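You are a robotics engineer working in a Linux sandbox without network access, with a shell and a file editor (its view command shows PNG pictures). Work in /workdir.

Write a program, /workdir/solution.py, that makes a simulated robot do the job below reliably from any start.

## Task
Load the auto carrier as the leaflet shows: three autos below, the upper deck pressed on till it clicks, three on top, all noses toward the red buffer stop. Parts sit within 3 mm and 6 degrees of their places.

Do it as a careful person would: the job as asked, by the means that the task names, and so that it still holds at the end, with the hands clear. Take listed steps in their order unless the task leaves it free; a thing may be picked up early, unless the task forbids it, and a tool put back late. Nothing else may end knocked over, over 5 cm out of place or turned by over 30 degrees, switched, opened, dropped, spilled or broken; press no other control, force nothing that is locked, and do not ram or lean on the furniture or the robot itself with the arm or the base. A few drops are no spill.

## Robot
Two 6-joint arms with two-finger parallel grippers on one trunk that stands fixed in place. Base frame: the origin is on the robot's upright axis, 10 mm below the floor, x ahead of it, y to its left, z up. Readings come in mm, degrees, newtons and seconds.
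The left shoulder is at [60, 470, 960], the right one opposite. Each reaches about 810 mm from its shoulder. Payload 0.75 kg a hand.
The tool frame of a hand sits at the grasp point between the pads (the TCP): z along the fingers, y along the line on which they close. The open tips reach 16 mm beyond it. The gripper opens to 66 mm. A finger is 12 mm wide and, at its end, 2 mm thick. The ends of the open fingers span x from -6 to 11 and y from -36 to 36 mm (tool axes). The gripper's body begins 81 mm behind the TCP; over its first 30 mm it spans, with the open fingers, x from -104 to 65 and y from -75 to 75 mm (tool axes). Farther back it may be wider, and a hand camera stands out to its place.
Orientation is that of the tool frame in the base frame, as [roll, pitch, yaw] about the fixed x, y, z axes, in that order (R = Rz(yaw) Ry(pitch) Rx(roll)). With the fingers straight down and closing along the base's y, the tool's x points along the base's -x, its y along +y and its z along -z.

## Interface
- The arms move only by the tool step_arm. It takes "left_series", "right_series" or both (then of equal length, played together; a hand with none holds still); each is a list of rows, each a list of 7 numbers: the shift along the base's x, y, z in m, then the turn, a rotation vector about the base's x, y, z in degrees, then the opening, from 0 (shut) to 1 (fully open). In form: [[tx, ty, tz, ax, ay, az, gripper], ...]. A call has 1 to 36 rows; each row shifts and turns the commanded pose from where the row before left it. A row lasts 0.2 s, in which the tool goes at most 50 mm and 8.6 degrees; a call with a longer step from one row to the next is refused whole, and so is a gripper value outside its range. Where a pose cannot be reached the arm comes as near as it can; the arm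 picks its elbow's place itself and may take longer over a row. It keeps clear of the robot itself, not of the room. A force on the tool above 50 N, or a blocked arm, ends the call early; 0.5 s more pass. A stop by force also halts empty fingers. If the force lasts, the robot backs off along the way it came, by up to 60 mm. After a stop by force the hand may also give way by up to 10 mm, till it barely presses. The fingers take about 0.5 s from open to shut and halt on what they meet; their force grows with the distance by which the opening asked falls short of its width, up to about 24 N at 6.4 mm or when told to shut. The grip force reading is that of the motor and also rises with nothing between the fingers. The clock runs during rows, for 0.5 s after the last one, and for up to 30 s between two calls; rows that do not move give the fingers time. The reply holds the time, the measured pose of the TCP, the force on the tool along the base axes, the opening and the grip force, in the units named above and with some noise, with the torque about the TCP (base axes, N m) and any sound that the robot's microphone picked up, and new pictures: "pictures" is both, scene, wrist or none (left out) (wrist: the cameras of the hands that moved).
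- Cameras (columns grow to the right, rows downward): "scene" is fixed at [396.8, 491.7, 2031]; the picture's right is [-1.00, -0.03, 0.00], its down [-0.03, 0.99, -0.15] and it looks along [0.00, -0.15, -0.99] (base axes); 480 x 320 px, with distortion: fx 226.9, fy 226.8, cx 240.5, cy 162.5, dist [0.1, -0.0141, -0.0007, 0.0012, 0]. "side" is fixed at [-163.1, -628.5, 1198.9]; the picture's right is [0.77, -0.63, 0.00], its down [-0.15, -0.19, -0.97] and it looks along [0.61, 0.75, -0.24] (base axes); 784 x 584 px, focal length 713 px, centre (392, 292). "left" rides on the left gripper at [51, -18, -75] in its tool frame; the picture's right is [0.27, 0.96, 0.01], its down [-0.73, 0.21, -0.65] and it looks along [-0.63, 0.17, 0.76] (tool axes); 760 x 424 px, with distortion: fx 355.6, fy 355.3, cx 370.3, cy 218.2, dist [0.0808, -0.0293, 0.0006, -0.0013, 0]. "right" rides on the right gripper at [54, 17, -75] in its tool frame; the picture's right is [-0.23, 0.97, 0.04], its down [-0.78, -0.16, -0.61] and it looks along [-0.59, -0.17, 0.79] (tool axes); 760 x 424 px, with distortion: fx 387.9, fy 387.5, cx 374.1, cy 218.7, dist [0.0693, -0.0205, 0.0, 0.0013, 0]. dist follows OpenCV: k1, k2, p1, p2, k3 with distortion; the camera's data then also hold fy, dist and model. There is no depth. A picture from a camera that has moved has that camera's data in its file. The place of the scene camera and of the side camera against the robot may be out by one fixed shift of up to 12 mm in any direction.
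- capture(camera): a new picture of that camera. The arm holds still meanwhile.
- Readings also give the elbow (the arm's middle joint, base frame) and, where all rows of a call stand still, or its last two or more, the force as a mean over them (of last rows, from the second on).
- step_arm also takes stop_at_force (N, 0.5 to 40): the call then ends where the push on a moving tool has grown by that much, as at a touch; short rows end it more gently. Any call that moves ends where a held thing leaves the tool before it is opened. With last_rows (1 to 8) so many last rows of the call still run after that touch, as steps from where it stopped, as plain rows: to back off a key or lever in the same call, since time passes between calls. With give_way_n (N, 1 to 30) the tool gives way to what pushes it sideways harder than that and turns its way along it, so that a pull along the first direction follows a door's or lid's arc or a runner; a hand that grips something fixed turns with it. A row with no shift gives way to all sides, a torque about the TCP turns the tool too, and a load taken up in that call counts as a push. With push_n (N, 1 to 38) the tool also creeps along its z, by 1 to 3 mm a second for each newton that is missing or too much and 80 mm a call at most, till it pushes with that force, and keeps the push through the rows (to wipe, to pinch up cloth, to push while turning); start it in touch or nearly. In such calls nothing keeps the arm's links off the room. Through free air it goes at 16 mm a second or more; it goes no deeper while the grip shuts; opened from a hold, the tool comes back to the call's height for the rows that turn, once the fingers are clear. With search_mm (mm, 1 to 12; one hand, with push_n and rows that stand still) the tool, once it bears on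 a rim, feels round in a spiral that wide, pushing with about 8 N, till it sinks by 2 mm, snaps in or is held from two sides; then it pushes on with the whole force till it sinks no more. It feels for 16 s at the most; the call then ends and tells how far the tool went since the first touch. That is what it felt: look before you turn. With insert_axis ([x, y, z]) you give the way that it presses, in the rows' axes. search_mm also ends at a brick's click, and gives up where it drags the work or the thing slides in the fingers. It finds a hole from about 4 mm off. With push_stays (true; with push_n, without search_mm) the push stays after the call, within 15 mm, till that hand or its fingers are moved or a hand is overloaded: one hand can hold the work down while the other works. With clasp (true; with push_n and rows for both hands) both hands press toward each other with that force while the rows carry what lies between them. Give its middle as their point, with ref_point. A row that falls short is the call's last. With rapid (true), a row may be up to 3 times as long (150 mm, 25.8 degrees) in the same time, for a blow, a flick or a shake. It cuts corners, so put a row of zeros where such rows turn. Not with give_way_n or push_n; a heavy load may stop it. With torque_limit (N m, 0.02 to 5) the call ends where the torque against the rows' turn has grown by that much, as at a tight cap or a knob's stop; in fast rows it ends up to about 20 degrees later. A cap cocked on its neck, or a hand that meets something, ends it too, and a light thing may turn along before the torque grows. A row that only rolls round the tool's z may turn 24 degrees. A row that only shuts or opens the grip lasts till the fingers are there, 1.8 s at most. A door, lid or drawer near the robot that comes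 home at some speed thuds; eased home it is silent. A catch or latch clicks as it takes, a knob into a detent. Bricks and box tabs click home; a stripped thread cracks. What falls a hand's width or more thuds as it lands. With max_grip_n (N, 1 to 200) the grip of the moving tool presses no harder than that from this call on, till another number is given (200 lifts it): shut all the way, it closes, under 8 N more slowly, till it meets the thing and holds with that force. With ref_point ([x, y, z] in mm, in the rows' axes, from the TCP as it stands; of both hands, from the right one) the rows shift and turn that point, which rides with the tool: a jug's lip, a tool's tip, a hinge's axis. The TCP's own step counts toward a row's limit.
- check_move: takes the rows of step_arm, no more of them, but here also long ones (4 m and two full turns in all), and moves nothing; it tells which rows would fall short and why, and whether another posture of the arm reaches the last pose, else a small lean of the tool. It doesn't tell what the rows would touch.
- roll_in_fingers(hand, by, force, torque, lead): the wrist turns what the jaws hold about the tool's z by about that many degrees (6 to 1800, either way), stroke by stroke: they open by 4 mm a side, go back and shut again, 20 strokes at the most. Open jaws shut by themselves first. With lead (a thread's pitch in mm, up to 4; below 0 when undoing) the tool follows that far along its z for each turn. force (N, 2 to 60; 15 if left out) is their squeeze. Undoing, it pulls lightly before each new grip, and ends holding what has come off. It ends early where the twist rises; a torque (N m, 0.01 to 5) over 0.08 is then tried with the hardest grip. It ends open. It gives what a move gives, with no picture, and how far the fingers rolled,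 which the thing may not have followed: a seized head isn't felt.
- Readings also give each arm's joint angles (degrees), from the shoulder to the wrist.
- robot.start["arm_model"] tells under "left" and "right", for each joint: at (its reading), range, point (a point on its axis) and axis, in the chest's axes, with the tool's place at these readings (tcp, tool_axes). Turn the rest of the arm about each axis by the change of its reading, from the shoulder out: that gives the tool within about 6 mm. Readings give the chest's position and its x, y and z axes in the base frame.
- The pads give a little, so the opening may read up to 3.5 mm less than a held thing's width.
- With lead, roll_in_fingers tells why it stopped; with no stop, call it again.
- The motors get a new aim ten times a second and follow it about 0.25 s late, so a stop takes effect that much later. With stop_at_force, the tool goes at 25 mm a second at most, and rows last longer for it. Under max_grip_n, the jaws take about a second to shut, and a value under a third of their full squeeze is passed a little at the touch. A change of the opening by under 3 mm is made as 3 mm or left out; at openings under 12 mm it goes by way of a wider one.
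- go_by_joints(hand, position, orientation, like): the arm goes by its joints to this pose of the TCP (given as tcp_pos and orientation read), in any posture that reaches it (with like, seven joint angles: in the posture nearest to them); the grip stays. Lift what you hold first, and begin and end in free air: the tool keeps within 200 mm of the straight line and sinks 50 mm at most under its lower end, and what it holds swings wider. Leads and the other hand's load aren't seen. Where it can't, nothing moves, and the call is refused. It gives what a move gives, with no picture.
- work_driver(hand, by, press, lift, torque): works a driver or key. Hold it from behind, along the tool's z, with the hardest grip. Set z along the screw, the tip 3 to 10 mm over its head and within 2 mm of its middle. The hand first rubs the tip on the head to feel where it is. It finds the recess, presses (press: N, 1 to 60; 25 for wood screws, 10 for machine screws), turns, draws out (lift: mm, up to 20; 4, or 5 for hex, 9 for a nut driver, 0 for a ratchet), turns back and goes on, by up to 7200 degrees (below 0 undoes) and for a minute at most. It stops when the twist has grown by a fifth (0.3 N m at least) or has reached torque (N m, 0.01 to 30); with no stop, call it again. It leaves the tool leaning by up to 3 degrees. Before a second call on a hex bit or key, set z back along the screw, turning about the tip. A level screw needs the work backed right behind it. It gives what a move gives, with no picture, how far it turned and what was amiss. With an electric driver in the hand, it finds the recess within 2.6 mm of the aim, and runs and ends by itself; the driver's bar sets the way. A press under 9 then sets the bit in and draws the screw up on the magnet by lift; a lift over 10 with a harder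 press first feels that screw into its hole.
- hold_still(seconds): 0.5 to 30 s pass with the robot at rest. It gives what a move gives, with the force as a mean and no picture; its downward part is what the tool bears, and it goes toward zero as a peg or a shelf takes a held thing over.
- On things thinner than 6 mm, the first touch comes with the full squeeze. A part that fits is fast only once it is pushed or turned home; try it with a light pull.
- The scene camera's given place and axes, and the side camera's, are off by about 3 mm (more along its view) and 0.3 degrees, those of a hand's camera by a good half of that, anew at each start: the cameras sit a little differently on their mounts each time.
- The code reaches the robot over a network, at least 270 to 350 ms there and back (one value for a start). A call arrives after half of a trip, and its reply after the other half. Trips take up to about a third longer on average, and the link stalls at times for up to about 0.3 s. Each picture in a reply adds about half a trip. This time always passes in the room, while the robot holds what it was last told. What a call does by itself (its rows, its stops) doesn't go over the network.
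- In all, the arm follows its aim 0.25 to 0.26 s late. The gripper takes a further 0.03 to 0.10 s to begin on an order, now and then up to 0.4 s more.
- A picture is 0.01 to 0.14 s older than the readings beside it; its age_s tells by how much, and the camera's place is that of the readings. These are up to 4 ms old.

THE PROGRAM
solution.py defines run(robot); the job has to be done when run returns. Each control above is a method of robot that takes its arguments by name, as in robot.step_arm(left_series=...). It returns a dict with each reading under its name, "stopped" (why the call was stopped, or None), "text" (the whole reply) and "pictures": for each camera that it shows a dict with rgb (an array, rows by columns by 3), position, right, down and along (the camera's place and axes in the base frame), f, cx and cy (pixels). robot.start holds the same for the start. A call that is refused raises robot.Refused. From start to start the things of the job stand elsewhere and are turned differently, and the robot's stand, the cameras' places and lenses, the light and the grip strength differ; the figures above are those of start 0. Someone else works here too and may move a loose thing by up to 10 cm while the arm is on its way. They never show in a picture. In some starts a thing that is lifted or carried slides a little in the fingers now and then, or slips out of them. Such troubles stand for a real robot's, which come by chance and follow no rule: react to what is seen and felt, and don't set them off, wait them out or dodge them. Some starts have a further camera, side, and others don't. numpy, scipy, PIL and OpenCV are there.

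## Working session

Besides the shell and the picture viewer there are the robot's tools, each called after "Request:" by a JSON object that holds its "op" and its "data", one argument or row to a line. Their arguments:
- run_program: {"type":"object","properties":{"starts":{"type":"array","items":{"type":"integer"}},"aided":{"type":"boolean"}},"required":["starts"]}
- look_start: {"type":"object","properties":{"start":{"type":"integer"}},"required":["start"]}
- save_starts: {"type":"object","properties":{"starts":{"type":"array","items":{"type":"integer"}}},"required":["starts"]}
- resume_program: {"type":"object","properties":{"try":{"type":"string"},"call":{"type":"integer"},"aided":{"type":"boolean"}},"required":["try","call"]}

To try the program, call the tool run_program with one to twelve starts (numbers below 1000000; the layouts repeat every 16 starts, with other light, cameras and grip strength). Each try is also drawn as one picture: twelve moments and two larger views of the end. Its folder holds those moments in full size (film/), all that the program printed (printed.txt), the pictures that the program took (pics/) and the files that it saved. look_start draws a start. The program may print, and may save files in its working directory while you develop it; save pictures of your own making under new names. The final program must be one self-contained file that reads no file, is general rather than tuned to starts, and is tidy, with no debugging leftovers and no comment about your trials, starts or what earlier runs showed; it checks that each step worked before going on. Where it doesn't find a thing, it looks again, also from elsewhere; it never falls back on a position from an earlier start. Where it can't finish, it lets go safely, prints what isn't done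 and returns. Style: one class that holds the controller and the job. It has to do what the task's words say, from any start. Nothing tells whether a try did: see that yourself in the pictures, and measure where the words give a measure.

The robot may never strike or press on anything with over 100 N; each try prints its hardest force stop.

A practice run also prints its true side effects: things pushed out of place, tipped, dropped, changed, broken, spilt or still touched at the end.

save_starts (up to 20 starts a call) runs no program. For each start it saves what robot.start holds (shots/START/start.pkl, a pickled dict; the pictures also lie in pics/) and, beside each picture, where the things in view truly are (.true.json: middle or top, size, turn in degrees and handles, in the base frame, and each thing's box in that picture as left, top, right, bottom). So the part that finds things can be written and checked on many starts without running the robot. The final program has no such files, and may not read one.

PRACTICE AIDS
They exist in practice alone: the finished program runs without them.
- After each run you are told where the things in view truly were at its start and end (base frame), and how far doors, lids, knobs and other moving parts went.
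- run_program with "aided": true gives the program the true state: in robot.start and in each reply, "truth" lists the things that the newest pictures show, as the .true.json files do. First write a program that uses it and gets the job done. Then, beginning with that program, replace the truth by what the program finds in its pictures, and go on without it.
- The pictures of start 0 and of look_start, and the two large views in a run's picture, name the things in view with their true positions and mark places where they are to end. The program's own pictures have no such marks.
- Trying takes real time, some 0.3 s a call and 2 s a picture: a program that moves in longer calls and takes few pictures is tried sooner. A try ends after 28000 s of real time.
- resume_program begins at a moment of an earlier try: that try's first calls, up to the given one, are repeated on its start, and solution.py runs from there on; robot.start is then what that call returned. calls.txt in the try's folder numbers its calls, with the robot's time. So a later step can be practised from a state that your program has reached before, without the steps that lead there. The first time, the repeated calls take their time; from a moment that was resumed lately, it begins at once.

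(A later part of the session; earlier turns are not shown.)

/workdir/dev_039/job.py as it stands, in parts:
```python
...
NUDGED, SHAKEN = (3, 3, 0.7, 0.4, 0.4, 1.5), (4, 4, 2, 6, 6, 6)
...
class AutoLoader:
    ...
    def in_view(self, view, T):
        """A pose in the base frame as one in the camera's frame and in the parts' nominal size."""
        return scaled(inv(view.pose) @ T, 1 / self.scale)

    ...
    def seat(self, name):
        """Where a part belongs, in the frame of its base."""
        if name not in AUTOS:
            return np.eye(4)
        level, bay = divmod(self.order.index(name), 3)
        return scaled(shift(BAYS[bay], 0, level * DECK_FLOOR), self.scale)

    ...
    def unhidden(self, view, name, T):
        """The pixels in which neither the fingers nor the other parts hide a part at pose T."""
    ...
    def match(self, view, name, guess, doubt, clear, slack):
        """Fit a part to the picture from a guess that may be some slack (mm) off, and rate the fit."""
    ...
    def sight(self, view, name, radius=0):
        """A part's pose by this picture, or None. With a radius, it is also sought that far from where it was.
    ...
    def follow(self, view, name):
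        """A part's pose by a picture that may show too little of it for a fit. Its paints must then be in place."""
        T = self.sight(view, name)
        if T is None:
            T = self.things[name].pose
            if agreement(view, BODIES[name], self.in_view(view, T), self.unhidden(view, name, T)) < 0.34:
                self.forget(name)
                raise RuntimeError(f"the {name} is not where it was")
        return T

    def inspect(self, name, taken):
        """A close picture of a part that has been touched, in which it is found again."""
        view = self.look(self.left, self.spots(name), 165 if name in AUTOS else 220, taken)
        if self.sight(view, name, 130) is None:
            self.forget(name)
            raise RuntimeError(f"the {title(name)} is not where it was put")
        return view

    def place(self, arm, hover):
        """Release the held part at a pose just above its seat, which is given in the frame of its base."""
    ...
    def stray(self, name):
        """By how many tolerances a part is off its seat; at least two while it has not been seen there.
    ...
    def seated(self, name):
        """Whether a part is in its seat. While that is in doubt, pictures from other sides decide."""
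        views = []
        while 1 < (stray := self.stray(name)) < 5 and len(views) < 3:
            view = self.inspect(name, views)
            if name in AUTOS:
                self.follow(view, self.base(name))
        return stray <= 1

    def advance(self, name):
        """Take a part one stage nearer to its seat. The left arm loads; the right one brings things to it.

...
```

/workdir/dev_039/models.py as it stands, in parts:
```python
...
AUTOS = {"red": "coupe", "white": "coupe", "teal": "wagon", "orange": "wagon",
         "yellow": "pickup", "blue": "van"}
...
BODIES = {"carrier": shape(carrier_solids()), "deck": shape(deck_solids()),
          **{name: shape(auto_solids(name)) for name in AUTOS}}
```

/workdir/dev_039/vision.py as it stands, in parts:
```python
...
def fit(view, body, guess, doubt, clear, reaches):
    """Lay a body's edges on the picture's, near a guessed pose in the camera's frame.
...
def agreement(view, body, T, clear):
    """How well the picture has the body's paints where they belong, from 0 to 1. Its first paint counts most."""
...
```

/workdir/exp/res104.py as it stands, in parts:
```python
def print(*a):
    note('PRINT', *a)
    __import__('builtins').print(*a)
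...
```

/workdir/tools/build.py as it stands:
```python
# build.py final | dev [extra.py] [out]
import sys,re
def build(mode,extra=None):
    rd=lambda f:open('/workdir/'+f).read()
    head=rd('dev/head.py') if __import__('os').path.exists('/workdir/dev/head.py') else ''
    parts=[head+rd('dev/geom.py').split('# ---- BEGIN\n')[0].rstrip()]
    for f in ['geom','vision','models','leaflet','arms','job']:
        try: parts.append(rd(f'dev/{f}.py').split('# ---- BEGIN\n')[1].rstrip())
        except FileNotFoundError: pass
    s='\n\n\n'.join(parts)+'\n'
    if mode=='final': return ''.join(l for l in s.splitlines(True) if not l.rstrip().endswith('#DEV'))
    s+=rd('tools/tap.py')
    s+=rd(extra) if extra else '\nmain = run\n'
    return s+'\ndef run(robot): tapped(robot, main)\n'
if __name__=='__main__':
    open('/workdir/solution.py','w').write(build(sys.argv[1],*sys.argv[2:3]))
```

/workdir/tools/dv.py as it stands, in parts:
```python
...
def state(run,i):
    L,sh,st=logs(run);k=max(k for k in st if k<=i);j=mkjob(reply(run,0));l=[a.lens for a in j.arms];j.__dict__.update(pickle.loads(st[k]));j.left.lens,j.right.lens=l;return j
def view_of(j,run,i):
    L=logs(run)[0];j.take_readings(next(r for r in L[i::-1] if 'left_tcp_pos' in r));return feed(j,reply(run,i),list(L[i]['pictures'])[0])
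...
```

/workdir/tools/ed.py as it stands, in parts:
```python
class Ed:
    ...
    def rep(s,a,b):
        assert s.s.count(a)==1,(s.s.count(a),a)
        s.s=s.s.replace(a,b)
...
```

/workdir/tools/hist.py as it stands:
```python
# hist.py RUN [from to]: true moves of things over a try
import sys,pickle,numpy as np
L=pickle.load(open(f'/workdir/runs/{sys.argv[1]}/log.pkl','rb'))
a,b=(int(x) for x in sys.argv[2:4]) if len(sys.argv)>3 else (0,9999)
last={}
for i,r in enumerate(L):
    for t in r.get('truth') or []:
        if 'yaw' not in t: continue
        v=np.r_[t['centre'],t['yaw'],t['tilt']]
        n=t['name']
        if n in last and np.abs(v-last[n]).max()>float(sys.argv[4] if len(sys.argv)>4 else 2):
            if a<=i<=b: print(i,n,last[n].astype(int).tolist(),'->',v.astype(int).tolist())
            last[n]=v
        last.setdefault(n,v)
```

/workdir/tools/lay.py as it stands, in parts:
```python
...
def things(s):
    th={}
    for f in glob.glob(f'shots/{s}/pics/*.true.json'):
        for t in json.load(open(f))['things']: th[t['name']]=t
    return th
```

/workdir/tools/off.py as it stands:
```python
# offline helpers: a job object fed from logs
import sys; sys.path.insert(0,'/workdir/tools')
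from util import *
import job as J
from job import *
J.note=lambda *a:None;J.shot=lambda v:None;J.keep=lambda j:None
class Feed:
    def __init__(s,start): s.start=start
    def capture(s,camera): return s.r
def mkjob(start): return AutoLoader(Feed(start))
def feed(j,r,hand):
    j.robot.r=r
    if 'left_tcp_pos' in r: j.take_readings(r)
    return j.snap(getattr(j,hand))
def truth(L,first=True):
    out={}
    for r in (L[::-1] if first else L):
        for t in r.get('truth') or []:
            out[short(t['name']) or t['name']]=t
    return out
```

```bash
cd /workdir && awk '$1>=225 && $1<=400' runs/039_start127/notes.txt | grep -v drive | cut -c1-150; cat tools/dv.py | head -60
```

```text
226   hold 1 0.72 0.75 211 [ 0.5  -0.04  0.23 -0.15 -0.34  0.23]
232 pick left white 1.57 side 0 roll (0, 0) [0.   0.   4.46] lean 25.00 34
235   see white 2 0.88 0.81 306 [-0.42 -0.27  0.01 -0.57  0.02 -0.35] 
237   see white 2 0.84 0.81 298 [-0.14 -0.38 -0.27 -0.39  0.43  0.09] 
240 gripped 20.20 21.40 [1.08 0.01 4.99]
242   hold 1 0.79 0.88 233 [ 0.55 -0.18  1.14 -0.7   0.27 -0.03]
242   see deck 1 0.65 0.78 136 [ 0.78  0.09 -0.58  0.01  0.08 -0.  ] 
246   hold 1 0.83 0.89 243 [ 0.06 -0.04  0.19 -0.34 -0.19  0.03]
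246   see deck 1 0.80 0.68 158 [ 0.56  0.05 -0.62 -0.01  0.14  0.01] 
246   miss [ 0.19 -0.22  2.92  0.19 -0.21  2.8 ]
247   miss [-0.03  0.15 -1.84 -0.03  0.06 -1.82]
251   see white 2 0.95 0.89 345 [ 0.39 -0.48 -1.24 -0.72 -1.28  0.14] 
251   see deck 1 0.80 0.73 338 [-0.98 -1.55  0.16  0.09  0.09  0.34] 
251 seated? white [ 1.74  0.59  0.02 -0.94 -0.88 -0.01]
254   relay 5 [416. -66.] -90.00 9.00 0.30
254   relay 7 [452. -42.] -30.00 6.19 1.58
254   relay 11 [428. -30.] -60.00 6.13 1.20
254   relay 15 [416. -66.] -30.00 6.29 0.16
254 pick right orange 0.16 side 0 roll (0, 0) [0.  0.  3.2] lean 10.00 34
256   see orange 2 0.78 0.61 402 [-0.01 -1.18 -0.6  -0.38  1.15  0.07] 
258   see orange 2 0.77 0.63 372 [-0.33 -0.49  0.08 -0.03  1.66 -0.02] 
261 gripped 20.20 21.41 [-0.17  0.01  2.33]
264   hold 1 0.57 0.48 196 [ 0.49 -0.08 -1.11  0.18 -1.46 -0.13]
269 pick left orange 2.58 side 0 roll (0, 0) [ 0.   -0.    5.21] lean 35.00 34
273   see orange 2 0.90 0.53 467 [-1.23 -0.15 -2.88 -0.6   0.41  0.24] 
275   see orange 6 0.83 0.49 415 [-0.23 -0.6  -0.17 -0.18  0.41  0.02] 
278 gripped 20.00 21.41 [-0.35  0.    4.5 ]
280   hold 1 0.60 0.50 240 [-0.09 -0.28 -0.45  1.29 -0.17  0.73]
280   see deck 1 0.61 0.65 120 [ 1.79  0.23 -0.25  0.17 -0.34 -0.01] 
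284   hold 1 0.60 0.48 249 [-0.31  0.01 -2.96  0.91  1.51 -0.47]
284   see deck 1 0.78 0.65 140 [ 0.68  0.25 -0.01 -0.03  0.03 -0.03] 
284   miss [ 0.35  0.75 -0.02  0.35  0.93  0.65]
285   miss [-0.47 -1.71 -1.24 -0.47 -1.65 -1.06]
288   hold 1 0.63 0.48 262 [-0.02  0.02 -0.29  0.21  0.24 -0.13]
288   see deck 1 0.84 0.63 147 [ 0.84  0.18 -0.24  0.    0.04 -0.01] 
288   miss [-1.05  0.03  1.59 -1.05 -0.03  1.95]
289   miss [ 0.34  0.56 -0.68  0.34  0.38 -0.86]
293   see orange 1 0.80 0.55 445 [ 0.55 -1.03 -3.17 -3.52 -1.86 -1.48] 
293   see deck 1 0.84 0.74 385 [ 0.63  0.34  0.17 -0.05 -0.22  0.04] 
293 seated? orange [ 0.38 -0.53 -0.88 -4.01 -0.72 -1.17]
295   see blue 2 0.80 0.74 171 [ 0.25  0.34  0.39  0.06 -1.07 -0.14] 
295   see deck 1 0.72 0.62 187 [-4.44 -1.65 -0.09 -0.02 -0.04 -0.01] 
295 seated? blue [ 3.17  0.06  0.14 -0.27 -1.01 -0.16]
297   see blue 2 0.72 0.72 205 [ 1.57 -0.78 -1.45 -1.36 -2.4   0.42] 
297   see deck 1 0.77 0.66 300 [-1.06 -0.24  1.94  0.74 -1.35  0.31] 
297   misfit deck 13.22
297 seated? blue [ 5.08 -0.28 -0.54 -2.5  -1.02 -0.16]
299   see blue 2 0.73 0.69 140 [-0.22  1.22 -0.78  3.17  2.17 -0.07] 
299   see deck 1 0.66 0.68 296 [ 2.35  0.19  0.15 -0.66 -0.47 -0.16] 
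299 seated? blue [ 3.93 -0.36 -0.48 -1.15 -0.91 -0.18]
299 pick left blue 7.75 side 0 roll (2, 0) [0.   0.14 8.07] lean 24.98 34
301   see blue 2 0.84 0.69 176 [-0.01 -0.12 -0.43 -1.03  0.01 -0.25] 
303   see blue 2 0.85 0.70 184 [-0.1   0.   -0.39 -0.62  0.46 -0.  ] 
307 gripped 20.00 21.43 [-0.2   0.12  8.64]
309   hold 1 0.78 0.66 141 [-0.39  0.04  0.11 -0.15  0.67  0.34]
309   see deck 1 0.53 0.72 49 [-2.36 -0.72 -0.03  0.01 -0.02 -0.07] 
314   hold 1 0.79 0.65 142 [-0.05  0.06  0.12 -0.15  0.22  0.02]
314   see deck 1 0.69 0.68 80 [-1.09 -0.42 -0.38  0.01 -0.02  0.05] 
314   miss [-1.29  1.48  1.79 -1.29  1.59  1.96]
316   hold 1 0.81 0.66 145 [-0.02 -0.03 -0.02 -0.11  0.12 -0.03]
316   see deck 1 0.63 0.68 74 [-0.62 -0.44 -0.46  0.09 -0.13 -0.08] 
316   miss [-0.62  0.32  2.1  -0.62  0.26  2.31]
317   miss [-0.35  0.93 -1.24 -0.35  0.85 -1.26]
321   see blue 2 0.79 0.76 169 [-0.13 -1.29 -0.58 -2.84  2.38 -1.42] 
321   see deck 1 0.70 0.65 176 [-0.08 -0.43  0.01 -0.05  0.13 -0.01] 
321 seated? blue [-1.01  0.07  1.07 -1.66  3.03 -1.35]
323   see white 16 0.94 0.88 335 [ 4.71  0.9  -0.57 -1.2  -0.92 -0.14] 
323   see deck 1 0.86 0.70 348 [-1.78 -0.36 -0.09 -0.16  0.15  0.01] 
323 seated? white [ 5.29 -0.5  -0.58 -1.37 -0.43 -0.16]
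325   see white 2 0.85 0.82 315 [ 0.73  0.65 -0.05  1.25  0.29  0.03] 
325   see deck 1 0.68 0.63 358 [ 0.51  0.39 -0.46 -0.12  0.14 -0.08] 
325 seated? white [ 5.57 -0.52 -0.42 -0.72 -0.57 -0.12]
327   see white 2 0.77 0.85 335 [ 0.71 -0.78  0.14 -0.98 -0.04 -0.17] 
327   see deck 1 0.81 0.72 275 [ 6.06  1.75 -0.05  0.04  0.08 -0.02] 
327   misfit deck 49.49
327 pick left white 8.14 side 0 roll (-2, 0) [ 0.   -0.14  8.07] lean 24.98 34
329   see white 2 0.94 0.93 330 [-0.55 -0.49 -0.45 -0.42 -1.16  0.07] 
331   see white 2 0.83 0.93 291 [ 0.25 -0.34 -0.52 -1.07 -0.09 -0.04] 
334 gripped 20.00 21.42 [-0.6  -0.11  8.85]
336   hold 1 0.82 0.89 242 [-0.67 -0.27  0.94 -0.66  0.69  0.11]
336   see deck 1 0.78 0.76 151 [-0.91  0.2  -0.48 -0.07  0.04  0.06] 
340   hold 1 0.82 0.89 242 [ 0.02 -0.06  0.16 -0.27 -0.01 -0.06]
340   see deck 1 0.91 0.76 174 [-0.39  0.03 -0.03 -0.11  0.12 -0.  ] 
340   miss [-0.3   0.26  2.85 -0.3   0.46  2.82]
341   miss [-0.74  0.69 -2.83 -0.74  0.67 -2.79]
345   see white 2 0.93 0.89 340 [ 0.26  0.01 -0.58 -0.83 -1.29  0.01] 
345   see deck 1 0.74 0.69 316 [-0.23  0.14  0.12 -0.14  0.03 -0.01] 
345 seated? white [-0.63  0.55 -0.02 -1.3  -0.76  0.08]
347   see orange 2 0.84 0.55 461 [ 0.2  -0.47 -0.72 -1.12 -1.01 -1.21] 
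347   see deck 1 0.77 0.76 365 [ 0.3  -0.15 -0.02  0.05 -0.13  0.04] 
347 seated? orange [ 0.03 -0.43 -0.77 -1.34 -0.55 -1.2 ]
349   see blue 9 0.76 0.76 164 [-5.7  -2.37 -0.86 -2.99 -0.5  -0.92] 
349   see deck 1 0.80 0.65 191 [-0.65  0.06  0.11 -0.17  0.11  0.  ] 
349 seated? blue [-5.51 -0.04 -0.97 -1.26  0.38 -0.89]
351   see blue 2 0.69 0.71 184 [-0.2  -1.1   2.02 -1.11  1.67  0.47] 
351   see deck 1 0.84 0.74 300 [-0.37 -0.29  0.57  0.11 -0.03 -0.04] 
351 seated? blue [-5.38 -0.59 -0.01 -1.26  1.63 -0.52]
353   see blue 2 0.79 0.79 171 [ 0.48  0.81  0.44  1.91 -1.31 -0.6 ] 
353   see deck 1 0.81 0.73 425 [-1.43 -0.59 -0.48 -0.11  0.08 -0.05] 
353 seated? blue [-4.97 -0.44 -0.02 -0.91  1.18 -0.69]
353 pick left blue 6.88 side 0 roll (2, 0) [0.   0.14 7.67] lean 19.99 34
355   see blue 2 0.82 0.66 183 [-0.44  0.07  0.79  1.37  1.94  0.05] 
357   see blue 2 0.82 0.65 178 [-0.19 -0.2   0.04 -0.44  1.28  0.02] 
360 gripped 20.30 21.42 [0.12 0.16 7.21]
362   hold 1 0.69 0.64 123 [ 0.71 -0.03  0.86 -0.42 -0.27  0.24]
362   see deck 1 0.65 0.77 39 [-0.07  1.36 -0.21 -0.04 -0.11 -0.31] 
366   hold 1 0.76 0.62 134 [-0.11  0.02  0.7  -0.08  0.6  -0.03]
366   see deck 1 0.72 0.74 77 [-1.73  0.49 -0.51 -0.02 -0.12 -0.51] 
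366   misfit deck 13.28
366   miss [1.95 0.37 4.06 1.95 0.21 4.41]
368   hold 1 0.76 0.64 134 [-0.08  0.02  0.38  0.13  0.38  0.03]
368   see deck 1 0.72 0.75 77 [ 0.12  0.85 -0.25 -0.06 -0.09 -0.4 ] 
368   miss [-1.9  -0.05  3.22 -1.9   0.05  3.47]
371   hold 1 0.77 0.63 135 [-0.07  0.02  0.22  0.02  0.35 -0.11]
371   see deck 1 0.70 0.78 75 [ 0.48  0.43 -0.02 -0.03 -0.09 -0.53] 
371   miss [0.22 0.2  2.73 0.22 0.14 3.12]
372   miss [ 1.87  0.65 -2.33  1.87  0.72 -2.39]
376   see blue 2 0.83 0.70 182 [-1.09 -0.43 -0.99 -0.37 -1.65 -0.09] 
376   see deck 1 0.69 0.63 179 [ 0.28  0.5   0.14 -0.1   0.23 -0.32] 
376 seated? blue [ 0.58  0.74 -0.13 -1.07 -1.63 -0.36]
378   see white 2 0.94 0.86 337 [ 0.46 -0.12 -0.02 -1.26 -1.28 -0.42] 
378   see deck 1 0.83 0.69 336 [ 0.4   0.34  0.11 -0.13 -0.14  0.04] 
378 seated? white [-0.34 -0.59 -0.23 -1.52 -0.77 -0.13]
380   see orange 2 0.81 0.57 446 [ 1.49 -0.83 -1.09 -5.99 -2.9  -1.44] 
380   see deck 1 0.84 0.72 384 [ 0.15  0.16 -0.14 -0.03 -0.12  0.01] 
380 seated? orange [ 0.35 -0.67 -1.17 -6.31 -0.6  -1.12]
383   see orange 2 0.79 0.55 401 [-0.44  1.03 -0.46  3.35  1.8   0.12] 
383   see deck 1 0.75 0.73 435 [ 0.62  0.47 -0.44 -0.14  0.02 -0.16] 
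383 seated? orange [ 0.2  -0.45 -1.05 -4.7  -0.61 -1.01]
383 PRINT The carrier is loaded.
# dv.py RUN:call ... : pictures of a try with the fits drawn in -> view/a.png
import sys; sys.path.insert(0,'/workdir/tools')
from off import *
_c={}
def logs(run):
    if run not in _c: _c[run]=(pickle.load(open(f'runs/{run}/log.pkl','rb')),*pickle.load(open(f'runs/{run}/dbg.pkl','rb')))
    return _c[run]
def reply(run,i):
    r=logs(run)[0][i]
    return dict(r,pictures={k:dict(v,rgb=np.ascontiguousarray(cv2.imdecode(v['rgb'],1)[...,::-1])) for k,v in r['pictures'].items()})
def state(run,i):
    L,sh,st=logs(run);k=max(k for k in st if k<=i);j=mkjob(reply(run,0));l=[a.lens for a in j.arms];j.__dict__.update(pickle.loads(st[k]));j.left.lens,j.right.lens=l;return j
def view_of(j,run,i):
    L=logs(run)[0];j.take_readings(next(r for r in L[i::-1] if 'left_tcp_pos' in r));return feed(j,reply(run,i),list(L[i]['pictures'])[0])
def drawn(view,fits,k=1,crop=False,gain=1.4):
    im=cv2.resize(np.clip(view.rgb[...,::-1]*gain,0,255).astype(np.uint8),None,fx=k,fy=k,interpolation=cv2.INTER_CUBIC);A=[]
    for n,(name,T) in enumerate(fits):
        px=(project(view,apply(T,visible_edges(view,BODIES[name],T,view.clear).spots))+.5)*k-.5;A.append(px)
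        for p in px: cv2.circle(im,(int(round(p[0])),int(round(p[1]))),1 if k>1.5 else 0,[(0,255,0),(255,0,255),(255,255,0),(0,0,255)][n%4],-1)
    if crop and A and len(np.vstack(A)):
        A=np.vstack(A);a=np.maximum(A.min(0)-25,0).astype(int);b=(A.max(0)+25).astype(int);im=im[a[1]:b[1],a[0]:b[0]].copy()
    return im
def runname(a): return a if '_' in a else sorted(glob.glob(f'runs/*_start{a}'))[-1][5:]
if __name__=='__main__':
    ims=[];k=float(os.environ.get('K',1));os.system('rm -f view/a.png')
    for a in sys.argv[1:]:
        run,cs=a.split(':');run=runname(run)
        for c in map(int,cs.split(',')):
            v=develop(list(reply(run,c)['pictures'].values())[0]);ims.append(label(drawn(v,logs(run)[1][c][1],k,k>1),f'{run[9:]}:{c}'))
    mont(ims,int(os.environ.get('C',2)),'view/a.png')
```

```bash
cd /workdir && python3 tools/hist.py 039_start127 270 385 0.8 2>&1 | grep -vE "orange" | head -40; C=2 K=1.3 python3 tools/dv.py 039_start127:295,297,299,309,323,327
```

```text
290 teal model wagon [543, 134, 836, 21, 1] -> [543, 135, 836, 21, 1]
307 blue model van [477, 109, 857, 21, 1] -> [477, 108, 857, 21, 1]
307 white model coupe [543, 135, 858, 21, 1] -> [543, 134, 858, 21, 1]
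308 blue model van [477, 108, 857, 21, 1] -> [472, 111, 883, 21, 2]
310 blue model van [472, 111, 883, 21, 2] -> [472, 108, 871, 21, 2]
311 blue model van [472, 108, 871, 21, 2] -> [471, 107, 863, 21, 2]
312 blue model van [471, 107, 863, 21, 2] -> [470, 109, 863, 21, 2]
313 blue model van [470, 109, 863, 21, 2] -> [470, 108, 863, 21, 2]
315 blue model van [470, 108, 863, 21, 2] -> [471, 107, 863, 21, 2]
317 blue model van [471, 107, 863, 21, 2] -> [471, 108, 860, 21, 2]
318 blue model van [471, 108, 860, 21, 2] -> [472, 107, 858, 20, 3]
334 blue model van [472, 107, 858, 20, 3] -> [471, 107, 858, 20, 3]
334 white model coupe [543, 134, 858, 21, 1] -> [544, 135, 858, 21, 1]
335 teal model wagon [543, 135, 836, 21, 1] -> [543, 134, 836, 21, 1]
335 yellow model pickup [609, 161, 837, 21, 1] -> [609, 160, 837, 21, 1]
335 blue model van [471, 107, 858, 20, 3] -> [472, 107, 858, 20, 3]
335 white model coupe [544, 135, 858, 21, 1] -> [542, 134, 889, 21, 1]
337 white model coupe [542, 134, 889, 21, 1] -> [543, 136, 872, 21, 1]
338 white model coupe [543, 136, 872, 21, 1] -> [543, 134, 866, 21, 1]
339 white model coupe [543, 134, 866, 21, 1] -> [542, 135, 865, 21, 2]
340 white model coupe [542, 135, 865, 21, 2] -> [543, 135, 865, 21, 2]
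341 teal model wagon [543, 134, 836, 21, 1] -> [543, 135, 836, 21, 1]
341 blue model van [472, 107, 858, 20, 3] -> [472, 107, 859, 20, 3]
341 white model coupe [543, 135, 865, 21, 2] -> [542, 135, 860, 21, 2]
342 teal model wagon [543, 135, 836, 21, 1] -> [543, 134, 836, 21, 1]
342 blue model van [472, 107, 859, 20, 3] -> [472, 107, 858, 20, 3]
342 white model coupe [542, 135, 860, 21, 2] -> [542, 135, 858, 21, 1]
360 auto carrier [544, 135, 813, 21, 1] -> [543, 135, 813, 21, 1]
360 red model coupe [477, 109, 835, 21, 1] -> [477, 110, 835, 21, 1]
360 teal model wagon [543, 134, 836, 21, 1] -> [543, 135, 836, 21, 1]
360 yellow model pickup [609, 160, 837, 21, 1] -> [609, 161, 836, 21, 1]
360 blue model van [472, 107, 858, 20, 3] -> [471, 109, 859, 21, 3]
360 white model coupe [542, 135, 858, 21, 1] -> [542, 136, 858, 21, 1]
360 upper deck [543, 135, 841, 21, 1] -> [543, 136, 841, 21, 1]
361 auto carrier [543, 135, 813, 21, 1] -> [543, 136, 813, 21, 1]
361 red model coupe [477, 110, 835, 21, 1] -> [476, 110, 835, 21, 1]
361 teal model wagon [543, 135, 836, 21, 1] -> [543, 136, 836, 21, 1]
361 yellow model pickup [609, 161, 836, 21, 1] -> [609, 161, 837, 21, 1]
361 blue model van [471, 109, 859, 21, 3] -> [475, 112, 886, 21, 1]
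361 white model coupe [542, 136, 858, 21, 1] -> [542, 135, 858, 21, 1]
```

View /workdir/view/a.png

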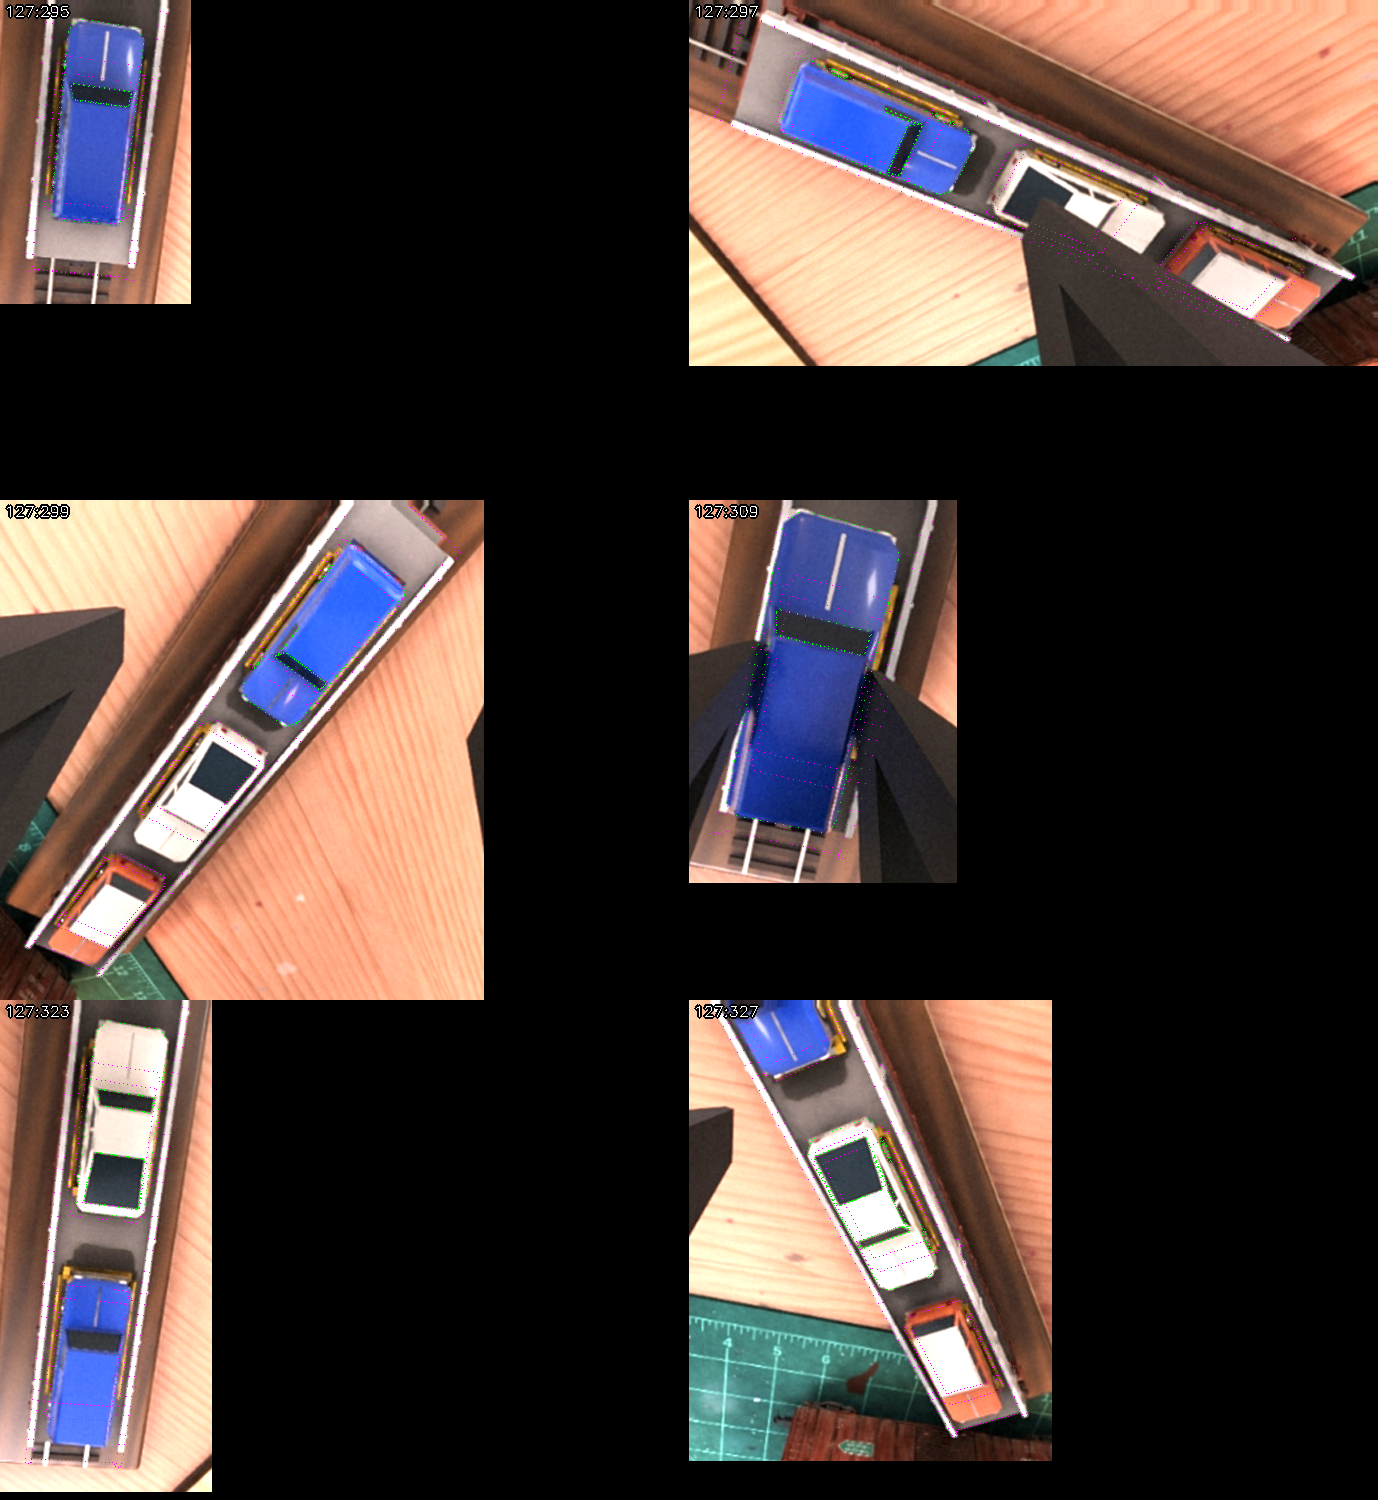

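```bash
cd /workdir && cat dev/models.py; cat tools/off.py
```

```text
from vision import *
# ---- BEGIN
# ------------------------------------------- the parts, at nominal size

AUTOS = {"red": "coupe", "white": "coupe", "teal": "wagon", "orange": "wagon",
         "yellow": "pickup", "blue": "van"}
BAYS = (-72, 0, 72)
DECK_FLOOR = 22.5


def title(name):
    return f"{name} {AUTOS[name]}" if name in AUTOS else name


def bay_solids(z):
    """The chocks and rails of three bays on a floor at this height."""
    solids = []
    for x in BAYS:
        for side in (1, -1):
            chock = [(19.4, 0), (21.4, 2.3), (24.0, 2.3), (24.0, 0)]
            rail = [(11.4, 0), (13.1, 3.5), (12.6, 0)]
            solids += [("chock", across(*[(x + side * a, 11.5, z + h) for a, h in chock])),
                       ("chock", [(x + end * 21.6, side * y, z + h) for end in (1, -1) for y, h in rail])]
    return solids


def carrier_solids():
    """The carrier on its plinth: origin in the middle of its floor, x toward the buffer stop."""
    solids = [("plinth", slab(0, 0, 150, 34.8, -32.0, -19.1)), ("floor", slab(0, 0, 117.1, 17.0, -1, 0)),
              ("oxide", slab(0, 0, 118.1, 18.3, -5.0, -0.7)), ("buffer", slab(131.3, 0, 1.7, 14.0, -6.8, 1.4))]
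    for side in (1, -1):
        strut = [(131.0, 2.6), (133.0, 2.6), (145.5, -13.2), (133.0, -13.2)]
        solids.append(("buffer", [(x, side * y, z) for y in (7.4, 10.1) for x, z in strut]))
        solids += [("oxide", slab(end * 108, side * 14.4, 3.4, 3.4, 0, 4.2)) for end in (1, -1)]
    return solids + bay_solids(0)


def deck_solids():
    """The upper deck: origin under its middle, level with its feet. The sills are dark on the inside."""
    solids = [("floor", slab(0, 0, 113.9, 15.35, DECK_FLOOR - 1, DECK_FLOOR))]
    for side in (1, -1):
        solids += [("sill", slab(0, side * 16.3, 113.9, 0.95, 16.9, 25.7)),
                   ("floor", slab(0, side * 15.3, 113.9, 0.05, DECK_FLOOR, 25.7))]
        solids += [("sill", slab(x, side * 14.4, 1.4, 1.4, 0.0, 20)) for x in (-108, -36, 36, 108)]
    return solids + bay_solids(DECK_FLOOR)


def auto_solids(paint):
    """An auto: origin on the ground between its wheels, x toward its nose."""
    kind = AUTOS[paint]
    back, roof_back, roof_front, front, top = {
        "coupe": (-25.0, -9.3, 4.2, 9.0, 16.1), "wagon": (-26.5, -24.6, 6.1, 10.8, 16.3),
        "pickup": (-4.3, -3.9, 7.2, 11.0, 15.7), "van": (-27.1, -25.8, 6.5, 11.0, 16.1)}[kind]
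    flank, belt, roof = 10.8, 8.5, 8.7
    low, waist = 3.1, 11.6

    def section(x, height):
        return (x, flank, low), (x, flank, 8.3), (x, belt, height)

    def window(corners, inward):
        return "glass", [np.add(c, np.multiply(inward, k / 10)) for c in corners for k in (-1, 1)]

    nose = [(28.4, 8.0, 4.0), (28.4, 8.0, 10.0), *section(25.6, 10.8), *section(11, waist)]
    solids = [(paint, across((back, belt, waist), (roof_back, roof, top),
                             (roof_front, roof, top), (front, belt, waist))),
              window(across((front, roof, waist), (roof_front, roof - 1, top)), (-1, 0, -1))]
    if kind != "van":
        solids.append(window(across((back, roof, waist), (roof_back, roof - 1, top)), (1, 0, -1)))
    if kind == "wagon":
        solids.append(("white", slab(-9.25, 0, 15.35, 8.6, top - 1 / 4, top + 1 / 8)))
    if kind == "pickup":
        solids += [(paint, across(*nose, *section(back, waist))), ("load bed", slab(-15.5, 0, 11, 9.2, 4, 7.4)),
                   (paint, slab(-27.1, 0, 0.7, 9.6, low, 11.0))]
        solids += [(paint, slab(-15.5, side * 9.9, 11, 0.7, low, 11.0)) for side in (1, -1)]
    else:
        solids.append((paint, across(*nose, *section(-26.5, waist), (-28.0, 9.0, low), (-28.0, 9.0, 10.0))))
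    foot, head = (-1.4, -1.4) if kind == "van" else (back + 1.5, roof_back + 1.0)
    pane = [(foot, belt, waist), (head, roof, top), (roof_front - 1, roof, top), (front - 1, belt, waist)]
    rim = np.radians(np.arange(15, 360, 30))
    for side in (1, -1):
        solids.append(window([(x, side * y, z) for x, y, z in pane], (0, -side, 0)))
        for axle in (17, -17):
            for colour, radius, out in (("tyre", 4.1, 1), ("white", 2.8, 2)):
                solids.append((colour, [(axle + radius * np.cos(a), side * y, 4.3 + radius * np.sin(a))
                                        for a in rim for y in (7 + out, flank + out / 10)]))
    return solids


BODIES = {"carrier": shape(carrier_solids()), "deck": shape(deck_solids()),
          **{name: shape(auto_solids(name)) for name in AUTOS}}
# offline helpers: a job object fed from logs
import sys; sys.path.insert(0,'/workdir/tools')
from util import *
import job as J
from job import *
J.note=lambda *a:None;J.shot=lambda v:None;J.keep=lambda j:None
class Feed:
    def __init__(s,start): s.start=start
    def capture(s,camera): return s.r
def mkjob(start): return AutoLoader(Feed(start))
def feed(j,r,hand):
    j.robot.r=r
    if 'left_tcp_pos' in r: j.take_readings(r)
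    return j.snap(getattr(j,hand))
def truth(L,first=True):
    out={}
    for r in (L[::-1] if first else L):
        for t in r.get('truth') or []:
            out[short(t['name']) or t['name']]=t
    return out
```

```bash
cd /workdir && cat tools/ed.py && python3 - <<'EOF'
import sys; sys.path.insert(0,'tools')
from ed import Ed
e=Ed('dev/job.py')
e.rep('''        """A part's pose by a picture that may show too little of it for a fit. Its paints must then be in place."""
        T = self.sight(view, name)
        if T is None:
            T = self.things[name].pose
            if agreement(view, BODIES[name], self.in_view(view, T), self.unhidden(view, name, T)) < 0.34:
''','''        """A part's pose by a picture that may show too little of it for a fit.

        Its paints, and a few of the edges that should show, must then be in place.
        """
        T = self.sight(view, name)
        if T is None:
            T = self.things[name].pose
            clear = self.unhidden(view, name, T)
            edges = self.match(view, name, T, NUDGED, clear, 4).share
            if 0 < edges < 0.1 or agreement(view, BODIES[name], self.in_view(view, T), clear) < 0.34:
''')
e.rep('''        """Whether a part is in its seat. While that is in doubt, pictures from other sides decide."""
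        views = []
        while 1 < (stray := self.stray(name)) < 5 and len(views) < 3:
            view = self.inspect(name, views)
            if name in AUTOS:
                self.follow(view, self.base(name))
''','''        """Whether a part is in its seat. While that is in doubt, pictures from other sides decide.

        The full deck shows little of itself, so it is not fitted anew under an auto that is still where it was seated.
        """
        views, base = [], self.base(name)
        while 1 < (stray := self.stray(name)) < 5 and len(views) < 3:
            view = self.inspect(name, views)
            if name in AUTOS and not (base == "deck" and name in self.loaded and self.stray(name) <= 1):
                self.follow(view, base)
''')
EOF
diff dev/job.py dev_039/job.py
```

```text
class Ed:
    def __init__(s,p): s.p='/workdir/'+p;s.s=open(s.p).read()
    def __enter__(s): return s
    def __exit__(s,t,*a):
        if t is None: open(s.p,'w').write(s.s)
    def rep(s,a,b):
        assert s.s.count(a)==1,(s.s.count(a),a)
        s.s=s.s.replace(a,b)
    def between(s,a,b,new):
        assert s.s.count(a)==1,(s.s.count(a),a)
        i=s.s.index(a);k=s.s.index(b,i) if b else len(s.s);s.s=s.s[:i]+new+s.s[k:]
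```

```bash
cd /workdir && python3 - <<'EOF'
import sys; sys.path.insert(0,'tools')
from ed import Ed
with Ed('dev/job.py') as e:
  e.rep('''        """A part's pose by a picture that may show too little of it for a fit. Its paints must then be in place."""
        T = self.sight(view, name)
        if T is None:
            T = self.things[name].pose
            if agreement(view, BODIES[name], self.in_view(view, T), self.unhidden(view, name, T)) < 0.34:
''','''        """A part's pose by a picture that may show too little of it for a fit.

        Its paints, and a few of the edges that should show, must then be in place.
        """
        T = self.sight(view, name)
        if T is None:
            T = self.things[name].pose
            clear = self.unhidden(view, name, T)
            edges = self.match(view, name, T, NUDGED, clear, 4).share
            if 0 < edges < 0.1 or agreement(view, BODIES[name], self.in_view(view, T), clear) < 0.34:
''')
  e.rep('''        """Whether a part is in its seat. While that is in doubt, pictures from other sides decide."""
        views = []
        while 1 < (stray := self.stray(name)) < 5 and len(views) < 3:
            view = self.inspect(name, views)
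            if name in AUTOS:
                self.follow(view, self.base(name))
''','''        """Whether a part is in its seat. While that is in doubt, pictures from other sides decide.

        The full deck shows little of itself, so it is not fitted anew under an auto that is still where it was seated.
        """
        views, base = [], self.base(name)
        while 1 < (stray := self.stray(name)) < 5 and len(views) < 3:
            view = self.inspect(name, views)
            if name in AUTOS and not (base == "deck" and name in self.loaded and self.stray(name) <= 1):
                self.follow(view, base)
''')
EOF
diff dev/job.py dev_039/job.py
cat > exp/fol.py <<'EOF'
import sys; sys.path.insert(0,'/workdir/tools')
from dv import *
for run,c,name in (('039_start136',54,'carrier'),('039_start136',57,'carrier'),('039_start131',207,'deck')):
    j=state(run,c);v=view_of(j,run,c)
    try: j.follow(v,name);print(run,c,'believed')
    except RuntimeError as e: print(run,c,e)
EOF
python3 exp/fol.py
```

```text
863,866c863
<         """A part's pose by a picture that may show too little of it for a fit.
< 
<         Its paints, and a few of the edges that should show, must then be in place.
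<         """
---
>         """A part's pose by a picture that may show too little of it for a fit. Its paints must then be in place."""
870,872c867
<             clear = self.unhidden(view, name, T)
<             edges = self.match(view, name, T, NUDGED, clear, 4).share
<             if 0 < edges < 0.1 or agreement(view, BODIES[name], self.in_view(view, T), clear) < 0.34:
---
>             if agreement(view, BODIES[name], self.in_view(view, T), self.unhidden(view, name, T)) < 0.34:
993,997c988,989
<         """Whether a part is in its seat. While that is in doubt, pictures from other sides decide.
< 
<         The full deck shows little of itself, so it is not fitted anew under an auto that is still where it was seated.
<         """
<         views, base = [], self.base(name)
---
>         """Whether a part is in its seat. While that is in doubt, pictures from other sides decide."""
>         views = []
1000,1001c992,993
<             if name in AUTOS and not (base == "deck" and name in self.loaded and self.stray(name) <= 1):
<                 self.follow(view, base)
---
>             if name in AUTOS:
>                 self.follow(view, self.base(name))
039_start136 54 the carrier is not where it was
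039_start136 57 the carrier is not where it wasTraceback (most recent call last):
  File "/workdir/exp/fol.py", line 5, in <module>
    try: j.follow(v,name);print(run,c,'believed')
         ~~~~~~~~^^^^^^^^
  File "/workdir/dev/job.py", line 869, in follow
    T = self.things[name].pose
        ~~~~~~~~~~~^^^^^^
KeyError: 'deck'
```

```bash
cd /workdir && python3 tools/build.py final && grep -nE "DEV|note\(|truth|open\(|pickle|traceback" solution.py; awk 'length>120' solution.py | wc -l; python3 -c "import solution" && python3 -m pyflakes solution.py 2>&1 | head; wc -l solution.py; sed -n 1,30p solution.py; rm -rf dev_040; cp -r dev dev_040; cp solution.py dev_040/solution_040.py
```

```text
0
python3.13: No module named pyflakes
1927 solution.py
"""Loads the model auto carrier as its leaflet shows: three autos below, the upper deck, three on top.

The hand cameras read the leaflet and find the parts, by laying models of them on the pictures.
All sightings together also tell how the arms differ from their readings, how large the parts are
and how high the table is. The left arm loads; the right one brings it what it cannot take itself.
Each part is looked at in its seat, and is taken up again if it does not sit right.

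Lengths are in mm, angles in degrees and forces in N. Poses are 4x4 matrices.
"""

from functools import cache
from itertools import permutations, product
from types import SimpleNamespace as Record

import cv2
import numpy as np
from scipy.spatial import ConvexHull
from scipy.spatial.transform import Rotation


# ----------------------------------------------------------------- poses

def pose(place=(0, 0, 0), turn=(0, 0, 0)):
    """The 4x4 pose with this place and this rotation vector (degrees)."""
    T = np.eye(4)
    T[:3, :3] = cv2.Rodrigues(np.radians(np.array(turn, float)))[0]
    T[:3, 3] = place
    return T
```

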